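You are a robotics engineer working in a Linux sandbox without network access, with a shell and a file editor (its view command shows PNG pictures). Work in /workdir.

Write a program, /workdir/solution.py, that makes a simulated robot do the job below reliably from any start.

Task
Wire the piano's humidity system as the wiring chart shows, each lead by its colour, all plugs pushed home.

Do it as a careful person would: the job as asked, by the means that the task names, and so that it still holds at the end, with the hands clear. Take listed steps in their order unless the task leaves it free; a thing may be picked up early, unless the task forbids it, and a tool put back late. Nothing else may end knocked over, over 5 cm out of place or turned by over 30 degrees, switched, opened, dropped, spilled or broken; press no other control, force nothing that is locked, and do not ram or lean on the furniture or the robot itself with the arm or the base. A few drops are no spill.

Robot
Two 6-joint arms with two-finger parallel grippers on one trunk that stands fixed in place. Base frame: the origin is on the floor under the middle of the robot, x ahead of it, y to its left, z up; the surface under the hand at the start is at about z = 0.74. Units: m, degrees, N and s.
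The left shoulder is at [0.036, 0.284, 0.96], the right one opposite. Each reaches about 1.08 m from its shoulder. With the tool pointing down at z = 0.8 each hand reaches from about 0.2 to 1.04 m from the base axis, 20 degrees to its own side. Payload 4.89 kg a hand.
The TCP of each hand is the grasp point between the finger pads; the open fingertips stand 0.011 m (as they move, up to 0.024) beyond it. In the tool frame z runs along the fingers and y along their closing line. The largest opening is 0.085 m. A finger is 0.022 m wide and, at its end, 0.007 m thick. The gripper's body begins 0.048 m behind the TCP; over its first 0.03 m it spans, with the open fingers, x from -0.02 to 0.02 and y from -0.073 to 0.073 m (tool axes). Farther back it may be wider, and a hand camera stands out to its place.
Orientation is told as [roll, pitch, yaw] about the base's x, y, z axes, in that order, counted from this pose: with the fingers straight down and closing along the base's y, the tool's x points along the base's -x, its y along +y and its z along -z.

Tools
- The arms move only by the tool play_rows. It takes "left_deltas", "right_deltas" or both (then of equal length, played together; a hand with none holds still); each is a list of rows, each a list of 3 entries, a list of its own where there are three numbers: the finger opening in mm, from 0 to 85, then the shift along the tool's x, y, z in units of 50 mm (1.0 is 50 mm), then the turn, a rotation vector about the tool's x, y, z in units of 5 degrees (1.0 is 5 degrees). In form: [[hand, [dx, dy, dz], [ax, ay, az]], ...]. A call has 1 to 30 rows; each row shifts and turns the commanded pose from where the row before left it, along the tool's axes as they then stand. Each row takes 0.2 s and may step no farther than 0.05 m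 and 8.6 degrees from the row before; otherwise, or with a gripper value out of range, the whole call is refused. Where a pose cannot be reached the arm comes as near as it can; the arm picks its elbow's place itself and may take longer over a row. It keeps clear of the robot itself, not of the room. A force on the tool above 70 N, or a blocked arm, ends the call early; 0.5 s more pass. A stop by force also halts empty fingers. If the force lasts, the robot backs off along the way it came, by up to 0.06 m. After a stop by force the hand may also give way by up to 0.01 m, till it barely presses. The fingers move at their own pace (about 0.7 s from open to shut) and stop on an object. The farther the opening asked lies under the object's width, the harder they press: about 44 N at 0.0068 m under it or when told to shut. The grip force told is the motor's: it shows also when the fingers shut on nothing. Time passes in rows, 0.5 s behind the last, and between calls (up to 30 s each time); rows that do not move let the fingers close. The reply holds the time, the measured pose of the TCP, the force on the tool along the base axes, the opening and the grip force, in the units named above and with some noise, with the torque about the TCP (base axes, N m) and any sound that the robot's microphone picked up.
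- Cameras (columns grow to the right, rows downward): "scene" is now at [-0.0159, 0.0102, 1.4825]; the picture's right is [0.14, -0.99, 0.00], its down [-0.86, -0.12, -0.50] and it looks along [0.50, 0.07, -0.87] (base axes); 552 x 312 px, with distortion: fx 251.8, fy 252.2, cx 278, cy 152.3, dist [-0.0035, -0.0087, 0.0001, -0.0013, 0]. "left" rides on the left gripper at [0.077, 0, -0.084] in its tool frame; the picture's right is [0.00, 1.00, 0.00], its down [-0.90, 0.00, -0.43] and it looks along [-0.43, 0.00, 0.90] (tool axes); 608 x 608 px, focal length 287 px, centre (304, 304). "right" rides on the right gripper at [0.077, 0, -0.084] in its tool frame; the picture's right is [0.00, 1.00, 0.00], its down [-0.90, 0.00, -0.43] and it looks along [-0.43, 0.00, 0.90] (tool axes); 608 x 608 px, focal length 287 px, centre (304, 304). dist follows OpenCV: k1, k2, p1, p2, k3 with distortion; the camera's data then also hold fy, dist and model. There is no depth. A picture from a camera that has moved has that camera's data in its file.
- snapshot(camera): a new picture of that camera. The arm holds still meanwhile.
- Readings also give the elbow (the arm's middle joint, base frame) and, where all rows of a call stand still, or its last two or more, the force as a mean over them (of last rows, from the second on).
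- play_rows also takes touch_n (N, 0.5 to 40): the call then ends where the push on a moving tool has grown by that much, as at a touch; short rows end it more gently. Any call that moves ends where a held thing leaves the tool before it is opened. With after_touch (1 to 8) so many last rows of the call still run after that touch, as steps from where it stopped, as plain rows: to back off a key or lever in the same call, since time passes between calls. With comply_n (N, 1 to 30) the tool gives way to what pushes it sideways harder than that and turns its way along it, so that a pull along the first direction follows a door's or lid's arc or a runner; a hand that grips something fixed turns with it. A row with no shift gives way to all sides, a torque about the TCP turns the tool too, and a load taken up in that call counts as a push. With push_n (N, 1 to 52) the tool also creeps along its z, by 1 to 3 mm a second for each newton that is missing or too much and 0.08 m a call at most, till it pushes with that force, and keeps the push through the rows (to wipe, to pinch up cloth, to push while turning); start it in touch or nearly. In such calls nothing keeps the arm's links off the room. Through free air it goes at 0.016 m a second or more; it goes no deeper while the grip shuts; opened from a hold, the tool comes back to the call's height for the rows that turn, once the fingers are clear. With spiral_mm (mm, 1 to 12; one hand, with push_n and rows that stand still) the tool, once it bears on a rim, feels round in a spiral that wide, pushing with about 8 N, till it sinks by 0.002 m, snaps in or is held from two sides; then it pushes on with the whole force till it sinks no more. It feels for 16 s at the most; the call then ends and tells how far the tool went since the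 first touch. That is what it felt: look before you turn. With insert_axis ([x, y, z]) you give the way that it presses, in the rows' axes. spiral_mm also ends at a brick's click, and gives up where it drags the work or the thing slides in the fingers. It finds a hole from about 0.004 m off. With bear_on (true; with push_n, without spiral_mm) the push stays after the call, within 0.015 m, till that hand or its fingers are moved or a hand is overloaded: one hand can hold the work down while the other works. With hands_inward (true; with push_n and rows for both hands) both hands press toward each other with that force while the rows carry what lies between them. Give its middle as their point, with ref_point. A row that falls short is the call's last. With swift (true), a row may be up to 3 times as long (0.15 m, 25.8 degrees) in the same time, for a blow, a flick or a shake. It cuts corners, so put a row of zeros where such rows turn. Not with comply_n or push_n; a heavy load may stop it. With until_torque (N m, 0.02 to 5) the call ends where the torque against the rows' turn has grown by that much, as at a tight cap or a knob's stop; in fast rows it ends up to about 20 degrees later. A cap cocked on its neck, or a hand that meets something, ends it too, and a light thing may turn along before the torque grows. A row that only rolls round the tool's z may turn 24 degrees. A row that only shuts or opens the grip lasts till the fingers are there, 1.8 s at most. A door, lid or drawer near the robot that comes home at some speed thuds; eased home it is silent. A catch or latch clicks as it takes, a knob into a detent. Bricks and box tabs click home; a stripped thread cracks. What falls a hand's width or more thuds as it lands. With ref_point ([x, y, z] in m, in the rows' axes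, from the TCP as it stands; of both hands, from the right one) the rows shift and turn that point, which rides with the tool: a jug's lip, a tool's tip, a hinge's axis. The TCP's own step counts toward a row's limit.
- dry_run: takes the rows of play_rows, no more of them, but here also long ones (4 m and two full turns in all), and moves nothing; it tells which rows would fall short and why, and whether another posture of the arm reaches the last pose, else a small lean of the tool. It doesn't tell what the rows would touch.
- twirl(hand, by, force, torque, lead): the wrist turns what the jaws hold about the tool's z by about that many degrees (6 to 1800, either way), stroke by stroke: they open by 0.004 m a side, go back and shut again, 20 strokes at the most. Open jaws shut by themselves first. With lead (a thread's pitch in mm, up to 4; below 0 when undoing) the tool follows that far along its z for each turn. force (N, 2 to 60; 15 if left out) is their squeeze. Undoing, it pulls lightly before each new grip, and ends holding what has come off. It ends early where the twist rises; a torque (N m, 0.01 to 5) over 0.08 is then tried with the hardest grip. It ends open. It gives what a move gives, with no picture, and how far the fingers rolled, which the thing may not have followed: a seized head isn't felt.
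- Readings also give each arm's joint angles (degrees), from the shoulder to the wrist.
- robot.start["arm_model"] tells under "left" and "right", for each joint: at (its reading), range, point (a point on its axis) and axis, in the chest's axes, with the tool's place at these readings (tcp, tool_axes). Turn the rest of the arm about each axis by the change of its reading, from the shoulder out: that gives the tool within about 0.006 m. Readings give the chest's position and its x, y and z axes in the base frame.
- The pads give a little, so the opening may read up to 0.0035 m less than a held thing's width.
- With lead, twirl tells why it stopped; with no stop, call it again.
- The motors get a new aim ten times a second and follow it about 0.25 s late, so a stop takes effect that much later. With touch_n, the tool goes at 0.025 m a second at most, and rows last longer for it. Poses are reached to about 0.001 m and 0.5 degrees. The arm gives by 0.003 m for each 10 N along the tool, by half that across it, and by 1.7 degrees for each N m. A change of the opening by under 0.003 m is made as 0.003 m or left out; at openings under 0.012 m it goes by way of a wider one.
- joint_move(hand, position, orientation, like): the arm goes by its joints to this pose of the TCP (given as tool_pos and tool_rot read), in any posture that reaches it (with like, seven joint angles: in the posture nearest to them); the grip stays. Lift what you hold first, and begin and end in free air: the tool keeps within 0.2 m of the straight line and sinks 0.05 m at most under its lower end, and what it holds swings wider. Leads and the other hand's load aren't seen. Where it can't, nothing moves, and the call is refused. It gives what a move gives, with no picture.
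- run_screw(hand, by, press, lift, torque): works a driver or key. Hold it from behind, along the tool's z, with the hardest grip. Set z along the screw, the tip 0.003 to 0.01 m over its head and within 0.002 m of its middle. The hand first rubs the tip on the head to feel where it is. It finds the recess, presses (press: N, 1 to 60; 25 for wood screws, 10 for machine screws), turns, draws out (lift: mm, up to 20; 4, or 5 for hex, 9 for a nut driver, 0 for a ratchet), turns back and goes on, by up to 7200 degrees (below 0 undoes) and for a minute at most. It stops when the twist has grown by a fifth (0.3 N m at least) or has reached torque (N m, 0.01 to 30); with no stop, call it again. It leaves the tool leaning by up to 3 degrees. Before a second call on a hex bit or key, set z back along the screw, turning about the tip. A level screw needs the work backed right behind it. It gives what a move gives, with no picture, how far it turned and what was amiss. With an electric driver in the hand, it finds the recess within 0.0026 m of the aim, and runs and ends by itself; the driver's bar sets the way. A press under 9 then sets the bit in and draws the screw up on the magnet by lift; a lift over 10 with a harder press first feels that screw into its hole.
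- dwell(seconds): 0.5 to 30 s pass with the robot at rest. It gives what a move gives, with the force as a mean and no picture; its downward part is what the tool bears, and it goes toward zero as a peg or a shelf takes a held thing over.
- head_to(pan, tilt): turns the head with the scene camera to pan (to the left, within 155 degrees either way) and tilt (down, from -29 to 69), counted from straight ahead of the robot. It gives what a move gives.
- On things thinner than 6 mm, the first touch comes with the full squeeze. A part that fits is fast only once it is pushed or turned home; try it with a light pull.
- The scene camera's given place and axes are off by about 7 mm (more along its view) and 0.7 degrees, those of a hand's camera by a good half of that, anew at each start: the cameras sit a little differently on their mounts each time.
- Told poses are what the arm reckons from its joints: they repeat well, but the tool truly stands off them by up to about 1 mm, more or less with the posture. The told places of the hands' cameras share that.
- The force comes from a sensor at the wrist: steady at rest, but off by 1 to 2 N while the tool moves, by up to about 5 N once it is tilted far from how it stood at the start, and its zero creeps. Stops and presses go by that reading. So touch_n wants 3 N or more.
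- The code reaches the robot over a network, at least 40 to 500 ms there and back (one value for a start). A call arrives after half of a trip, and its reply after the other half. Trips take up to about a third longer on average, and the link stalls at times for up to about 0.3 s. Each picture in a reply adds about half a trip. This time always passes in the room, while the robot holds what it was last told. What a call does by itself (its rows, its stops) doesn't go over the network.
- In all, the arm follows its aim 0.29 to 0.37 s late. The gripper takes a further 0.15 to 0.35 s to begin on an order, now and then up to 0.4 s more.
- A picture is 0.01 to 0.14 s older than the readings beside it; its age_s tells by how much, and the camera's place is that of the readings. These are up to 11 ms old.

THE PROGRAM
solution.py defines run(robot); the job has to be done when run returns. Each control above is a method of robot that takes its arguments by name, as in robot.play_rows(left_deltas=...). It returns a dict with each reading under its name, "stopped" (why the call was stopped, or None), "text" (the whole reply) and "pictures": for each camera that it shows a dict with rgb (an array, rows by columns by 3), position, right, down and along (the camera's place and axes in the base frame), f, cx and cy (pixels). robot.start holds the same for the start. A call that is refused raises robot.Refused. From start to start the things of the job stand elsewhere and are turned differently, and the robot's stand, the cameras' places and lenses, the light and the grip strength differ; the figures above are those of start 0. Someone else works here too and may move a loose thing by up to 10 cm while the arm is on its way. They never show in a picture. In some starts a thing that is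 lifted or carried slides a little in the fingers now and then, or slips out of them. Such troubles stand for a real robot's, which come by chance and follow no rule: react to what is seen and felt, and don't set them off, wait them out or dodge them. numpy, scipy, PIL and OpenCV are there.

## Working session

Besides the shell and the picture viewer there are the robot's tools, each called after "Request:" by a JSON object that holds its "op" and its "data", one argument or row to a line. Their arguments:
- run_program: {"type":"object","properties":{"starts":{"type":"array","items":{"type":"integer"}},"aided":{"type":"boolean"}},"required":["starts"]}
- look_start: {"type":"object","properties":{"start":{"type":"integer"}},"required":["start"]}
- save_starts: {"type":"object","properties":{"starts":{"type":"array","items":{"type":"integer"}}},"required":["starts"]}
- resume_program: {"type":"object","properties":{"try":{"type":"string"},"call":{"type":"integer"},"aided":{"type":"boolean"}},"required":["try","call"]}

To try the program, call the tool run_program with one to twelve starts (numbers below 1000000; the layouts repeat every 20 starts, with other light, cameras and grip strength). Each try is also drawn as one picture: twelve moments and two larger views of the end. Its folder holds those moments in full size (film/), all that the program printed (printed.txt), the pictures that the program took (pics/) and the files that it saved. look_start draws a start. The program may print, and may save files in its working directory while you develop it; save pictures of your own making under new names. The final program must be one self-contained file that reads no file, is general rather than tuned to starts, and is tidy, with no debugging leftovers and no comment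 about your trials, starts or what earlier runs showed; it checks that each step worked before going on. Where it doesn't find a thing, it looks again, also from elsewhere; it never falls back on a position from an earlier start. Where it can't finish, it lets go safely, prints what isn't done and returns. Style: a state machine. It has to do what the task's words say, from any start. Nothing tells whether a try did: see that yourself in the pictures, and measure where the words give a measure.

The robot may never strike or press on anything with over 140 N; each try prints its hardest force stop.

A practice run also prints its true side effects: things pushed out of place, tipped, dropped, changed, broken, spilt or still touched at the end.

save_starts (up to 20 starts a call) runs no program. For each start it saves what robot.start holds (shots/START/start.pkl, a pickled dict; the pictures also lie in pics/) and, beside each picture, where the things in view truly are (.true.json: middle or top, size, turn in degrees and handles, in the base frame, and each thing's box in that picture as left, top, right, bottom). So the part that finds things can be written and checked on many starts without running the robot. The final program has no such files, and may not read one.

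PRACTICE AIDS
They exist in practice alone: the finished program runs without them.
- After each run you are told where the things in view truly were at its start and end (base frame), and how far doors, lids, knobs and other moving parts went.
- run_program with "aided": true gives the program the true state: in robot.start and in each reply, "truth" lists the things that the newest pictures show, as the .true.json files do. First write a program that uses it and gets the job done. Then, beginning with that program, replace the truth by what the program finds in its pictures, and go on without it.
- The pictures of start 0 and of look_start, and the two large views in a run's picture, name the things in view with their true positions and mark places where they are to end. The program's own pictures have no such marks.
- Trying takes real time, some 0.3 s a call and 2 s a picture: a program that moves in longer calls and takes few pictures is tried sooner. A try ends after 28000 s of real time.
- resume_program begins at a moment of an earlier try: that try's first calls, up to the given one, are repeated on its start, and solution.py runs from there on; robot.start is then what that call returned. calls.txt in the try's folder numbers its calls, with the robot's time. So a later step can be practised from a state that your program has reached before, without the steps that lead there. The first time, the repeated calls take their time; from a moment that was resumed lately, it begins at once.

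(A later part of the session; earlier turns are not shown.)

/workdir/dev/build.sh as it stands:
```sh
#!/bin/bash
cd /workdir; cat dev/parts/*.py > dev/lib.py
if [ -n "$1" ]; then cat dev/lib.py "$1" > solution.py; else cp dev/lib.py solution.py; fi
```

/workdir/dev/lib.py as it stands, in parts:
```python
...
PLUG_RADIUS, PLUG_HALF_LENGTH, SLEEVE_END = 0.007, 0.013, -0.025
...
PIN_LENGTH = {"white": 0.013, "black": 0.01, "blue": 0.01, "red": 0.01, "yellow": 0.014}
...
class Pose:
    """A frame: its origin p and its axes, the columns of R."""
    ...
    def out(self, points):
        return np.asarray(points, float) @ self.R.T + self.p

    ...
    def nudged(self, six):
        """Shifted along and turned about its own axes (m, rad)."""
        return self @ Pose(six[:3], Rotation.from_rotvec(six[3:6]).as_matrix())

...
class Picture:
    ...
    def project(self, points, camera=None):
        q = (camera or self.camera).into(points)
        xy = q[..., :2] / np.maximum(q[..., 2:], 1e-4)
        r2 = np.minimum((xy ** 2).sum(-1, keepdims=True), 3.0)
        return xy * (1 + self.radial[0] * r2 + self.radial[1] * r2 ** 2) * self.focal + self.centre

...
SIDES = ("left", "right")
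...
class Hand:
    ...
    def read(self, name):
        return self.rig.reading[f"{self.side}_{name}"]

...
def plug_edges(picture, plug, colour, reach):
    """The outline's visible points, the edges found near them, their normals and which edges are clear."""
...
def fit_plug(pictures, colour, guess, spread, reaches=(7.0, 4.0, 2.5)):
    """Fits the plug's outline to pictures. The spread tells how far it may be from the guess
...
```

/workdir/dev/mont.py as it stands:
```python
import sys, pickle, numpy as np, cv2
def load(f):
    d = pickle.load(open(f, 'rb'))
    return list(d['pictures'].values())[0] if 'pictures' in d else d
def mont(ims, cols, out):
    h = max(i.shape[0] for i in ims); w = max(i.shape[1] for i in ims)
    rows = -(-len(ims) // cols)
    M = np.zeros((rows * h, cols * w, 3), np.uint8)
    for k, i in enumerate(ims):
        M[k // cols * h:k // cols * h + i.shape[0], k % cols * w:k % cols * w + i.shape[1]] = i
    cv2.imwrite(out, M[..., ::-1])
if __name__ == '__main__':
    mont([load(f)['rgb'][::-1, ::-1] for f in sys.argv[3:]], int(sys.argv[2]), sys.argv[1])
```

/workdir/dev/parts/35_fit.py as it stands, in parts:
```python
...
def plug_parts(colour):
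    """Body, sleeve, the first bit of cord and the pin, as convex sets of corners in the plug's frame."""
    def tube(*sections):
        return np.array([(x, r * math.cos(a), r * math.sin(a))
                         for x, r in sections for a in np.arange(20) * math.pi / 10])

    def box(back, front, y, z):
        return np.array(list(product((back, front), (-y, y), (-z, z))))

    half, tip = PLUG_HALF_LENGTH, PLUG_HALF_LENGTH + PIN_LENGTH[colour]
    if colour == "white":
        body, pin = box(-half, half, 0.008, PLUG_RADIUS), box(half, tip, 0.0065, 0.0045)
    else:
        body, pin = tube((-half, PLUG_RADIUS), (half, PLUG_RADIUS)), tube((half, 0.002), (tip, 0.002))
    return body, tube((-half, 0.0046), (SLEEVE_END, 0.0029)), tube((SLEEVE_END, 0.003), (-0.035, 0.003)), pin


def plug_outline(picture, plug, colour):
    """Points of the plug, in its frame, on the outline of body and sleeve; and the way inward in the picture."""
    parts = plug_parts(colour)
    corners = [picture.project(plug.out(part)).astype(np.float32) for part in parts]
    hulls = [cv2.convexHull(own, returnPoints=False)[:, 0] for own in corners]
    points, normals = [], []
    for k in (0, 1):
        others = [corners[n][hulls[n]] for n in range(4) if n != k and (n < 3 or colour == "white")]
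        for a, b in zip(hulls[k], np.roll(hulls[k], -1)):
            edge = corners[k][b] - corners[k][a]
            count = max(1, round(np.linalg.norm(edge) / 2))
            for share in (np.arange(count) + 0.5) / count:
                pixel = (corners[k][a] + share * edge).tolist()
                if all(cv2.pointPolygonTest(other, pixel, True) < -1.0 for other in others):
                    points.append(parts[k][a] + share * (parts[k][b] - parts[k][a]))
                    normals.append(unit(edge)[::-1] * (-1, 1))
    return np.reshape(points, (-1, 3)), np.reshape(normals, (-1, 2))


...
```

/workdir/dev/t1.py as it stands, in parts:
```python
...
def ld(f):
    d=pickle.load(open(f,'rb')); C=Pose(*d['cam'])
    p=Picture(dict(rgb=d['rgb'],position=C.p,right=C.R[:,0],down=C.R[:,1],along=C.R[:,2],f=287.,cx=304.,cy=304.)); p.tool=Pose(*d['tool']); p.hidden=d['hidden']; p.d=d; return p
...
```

View /workdir/v/m.png

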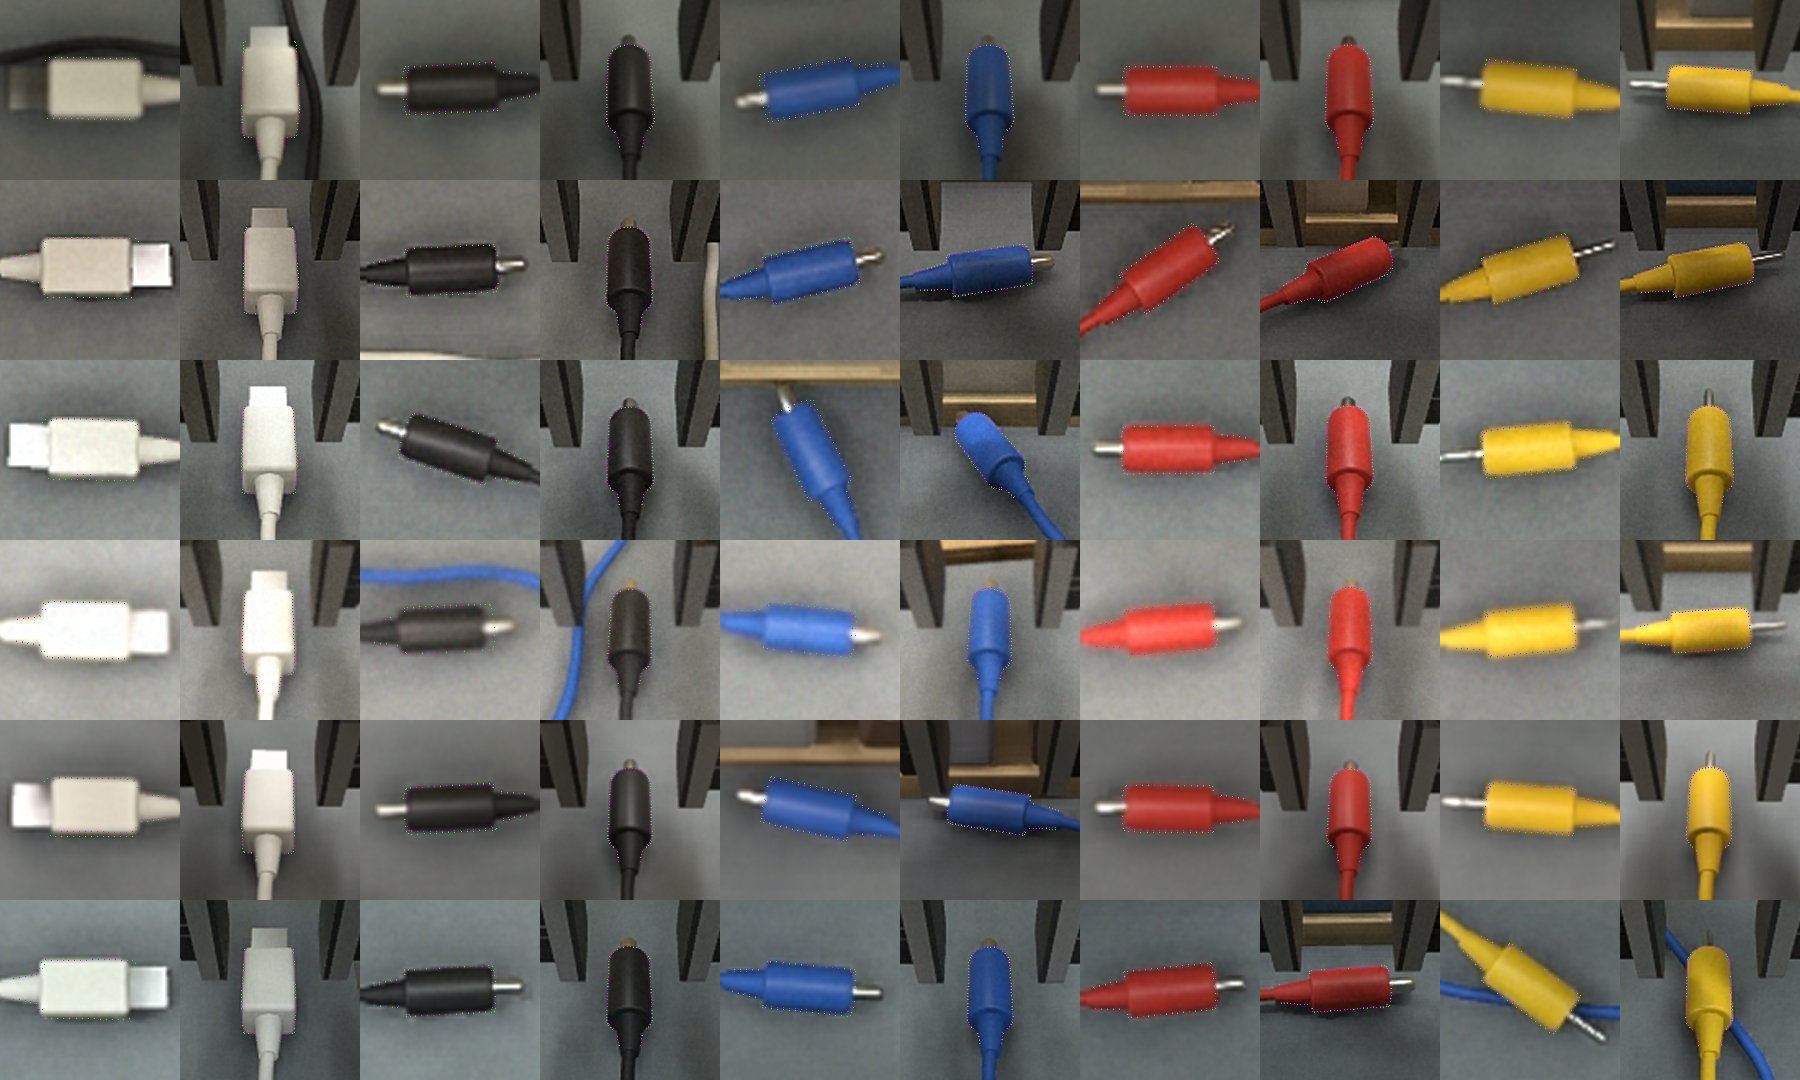

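```bash
cd /workdir && cat > dev/t9.py <<'EOF'
import sys,glob,time,os; sys.path.insert(0,'dev')
from t1 import *
import lib
def parts_for(colour,m):
    half,rad,bev,r0,r1,end,wy=m
    def tube(*sections):
        return np.array([(x, r * math.cos(a), r * math.sin(a)) for x, r in sections for a in np.arange(20) * math.pi / 10])
    def box(back, front, y, z):
        return np.array(list(product((back, front), (-y, y), (-z, z))))
    tip=half+PIN_LENGTH[colour]
    if colour=='white':
        body=np.concatenate([box(-half,half,wy-bev,rad-bev),box(-half+bev,half-bev,wy,rad-bev),box(-half+bev,half-bev,wy-bev,rad)]); pin=box(half,tip,0.0065,0.0045)
    else:
        body=tube((-half,rad-bev),(-half+bev,rad),(half-bev,rad),(half,rad-bev)); pin=tube((half,.002),(tip,.002))
    return body,tube((-half,r0),(end,r1)),tube((end,.003),(-0.035,.003)),pin
for group in (['blue','red','yellow'],['black'],['white']):
    data=[]
    for s in (13,14,17,5,6,7,16,19):
      for side in SIDES:
        for c in group:
          if not os.path.exists(f'runs/011_start{s}/{c}_{side}_b.pkl') or (s,side,c) in [(17,'right','yellow'),(6,'left','yellow')]: continue
          if len(group)==3 and (s+len(c))%2: continue
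          a,b=[ld(f'runs/011_start{s}/{c}_{side}_{k}.pkl') for k in 'ab']
          T=Pose(*a.d['true']); T.p[2]=0.007
          P,_=fit_plug([a],c,T,(0.004,0.004,0.0001,.1,5))
          data.append([c,a,b,P])
    m=np.array([0.013,0.007,0.001,0.0046,0.0029,-0.025,0.008])
    for it in range(3):
        lib.plug_parts=lambda c:parts_for(c,m)
        E=[]
        for d in data:
            c,a,b,P=d
            P,_=fit_plug([b],c,P,(0.004,0.004,0.00001,.01,5),(4.,2.5)); 
            P1,_=fit_plug([a],c,P,(0.004,0.004,0.00001,.01,5),(4.,2.5))
            for pic,Q in ((b,P),(a,P1)):
                pts,px,n,cl=plug_edges(pic,Q,c,3.0)
                # express the points as convex combos of corners so they follow the model
                allc=np.concatenate(parts_for(c,m)[:2]); W=np.zeros((len(pts),len(allc)))
                nb=len(parts_for(c,m)[0])
                pairs=np.array([(i,j) for i in range(len(allc)) for j in range(i+1,len(allc)) if (i<nb)==(j<nb)])
                A=allc[pairs[:,0]]; D=allc[pairs[:,1]]-A
                for k,q in enumerate(pts):
                    t=np.clip(((q-A)*D).sum(1)/(D*D).sum(1),0,1); e=np.linalg.norm(A+t[:,None]*D-q,axis=1); j=e.argmin()
                    W[k,pairs[j,0]]=1-t[j]; W[k,pairs[j,1]]=t[j]
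                E.append((c,pic,Q,W[cl],px[cl],n[cl]))
        def res(x):
            mm=m+x*0.001; out=[x*0.5]
            for c,pic,Q,W,px,n in E:
                pts=W@np.concatenate(parts_for(c,mm)[:2])
                r=((pic.project(Q.out(pts))-px)*n).sum(1)
                J=np.stack([((pic.project(Q.nudged(v).out(pts))-px)*n).sum(1)-r for v in np.eye(6)[[0,1,5]]*1e-4],1)
                out.append(r-J@np.linalg.lstsq(J,r,rcond=None)[0])
            return np.concatenate(out)
        o=least_squares(res,np.zeros(7),loss='soft_l1',f_scale=0.5,diff_step=None,max_nfev=8)
        m=m+o.x*0.001; print(group,(m*1000).round(2),np.median(abs(o.fun)).round(3))
EOF
python3 dev/t9.py
```

```text
['blue', 'red', 'yellow'] [ 13.     6.77   0.96   4.38   2.63 -24.83   8.  ] 0.154
['blue', 'red', 'yellow'] [ 13.01   6.77   0.95   4.37   2.63 -24.83   8.  ] 0.149
['blue', 'red', 'yellow'] [ 13.01   6.76   0.95   4.37   2.63 -24.83   8.  ] 0.149
['black'] [ 12.8    6.7    0.61   4.41   2.69 -24.95   8.  ] 0.131
['black'] [ 12.77   6.7    0.55   4.41   2.69 -24.96   8.  ] 0.123
['black'] [ 12.76   6.7    0.54   4.41   2.69 -24.96   8.  ] 0.122
['white'] [ 13.12   6.55   1.22   4.37   2.73 -25.03   7.84] 0.196
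['white'] [ 13.18   6.57   1.28   4.36   2.72 -25.07   7.85] 0.17
['white'] [ 13.19   6.59   1.3    4.36   2.72 -25.1    7.85] 0.167
```

```bash
cd /workdir && python3 - <<'EOF'
p='dev/parts/35_fit.py'; s=open(p).read()
a=s.index('    half, tip = PLUG_HALF'); b=s.index('def plug_outline')
s=s[:a]+'''    half, tip = PLUG_HALF_LENGTH, PLUG_HALF_LENGTH + PIN_LENGTH[colour]
    if colour == "white":
        faces = np.array([0.0131, 0.00785, 0.0066]) - 0.0013 * (1 - np.eye(3))
        body, pin = np.concatenate([box(-x, x, y, z) for x, y, z in faces]), box(half, tip, 0.0065, 0.0045)
    else:
        body = tube((-half, 0.0059), (0.0009 - half, 0.00675), (half - 0.0009, 0.00675), (half, 0.0059))
        pin = tube((half, 0.002), (tip, 0.002))
    return body, tube((-half, 0.0044), (SLEEVE_END, 0.00265)), tube((SLEEVE_END, 0.003), (-0.035, 0.003)), pin


'''+s[b:]
open(p,'w').write(s)
EOF
dev/build.sh /tmp/x.py; python3 dev/t8.py 13 14 17 5 6 7 16 19 > /tmp/o.txt; tail -5 /tmp/o.txt; python3 - <<'EOF'
import re
for l in open('/tmp/o.txt').read().split('\n')[:-6]:
    v=list(map(float,re.search(r'\[(.*)\]',l).group(1).split()))
    if abs(v[2]-7)>1 or abs(v[3])>2.5 or min(v[5:])<0.8: print(l)
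EOF
```

```text
white [-0.63 -0.25  7.34 -0.74 -0.04  1.    1.  ] [0.96 1.28 0.48 0.9  0.37 0.01 0.01]
black [ 1.39  0.13  6.67 -0.65 -0.07  1.    1.  ] [1.12 1.49 0.48 1.25 0.31 0.   0.01]
blue [1.38 0.01 6.92 0.39 0.25 1.   1.  ] [1.13 1.08 0.67 1.61 0.28 0.   0.  ]
red [ 1.34 -0.04  6.92  0.01  0.08  1.    0.99] [1.1  1.39 0.5  0.95 0.37 0.   0.02]
yellow [-1.1  -0.32  7.37  0.37 -0.03  1.    0.97] [1.04 1.16 0.86 0.84 0.33 0.   0.09]
14 right blue 0.99 [ 2.98  1.15  5.94 -1.59 -0.1   1.    1.  ] 0.3s
17 right black 0.85 [ 0.19  1.61  5.65 -2.64 -0.08  1.    1.  ] 0.2s
17 right red 0.99 [ 0.44  1.17  5.75 -0.    0.81  1.    1.  ] 0.3s
17 right yellow 1.00 [-2.27  0.23 10.29 -1.06  0.59  1.    1.  ] 0.3s
5 left blue 1.00 [ 0.41 -0.91  8.26  3.87 -0.4   1.    1.  ] 0.4s
6 left yellow 1.00 [-2.51  1.22  8.16  2.51 -0.33  1.    0.64] 0.4s
7 right white 0.98 [-2.76 -0.94  8.07  0.05  0.4   1.    1.  ] 0.2s
7 right blue 0.99 [-0.71 -0.47  7.46  2.97  0.35  1.    1.  ] 0.3s
16 right red 1.00 [ 2.97  1.97  6.75 -2.77 -0.57  1.    1.  ] 0.3s
19 left white 0.99 [-0.32 -0.33  8.04  0.22 -0.59  1.    1.  ] 0.3s
19 left blue 0.97 [ 1.58 -0.24  8.13  3.69  0.03  1.    1.  ] 0.4s
19 left red 0.98 [ 1.5   0.36  8.03  1.22 -0.08  1.    1.  ] 0.3s
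```

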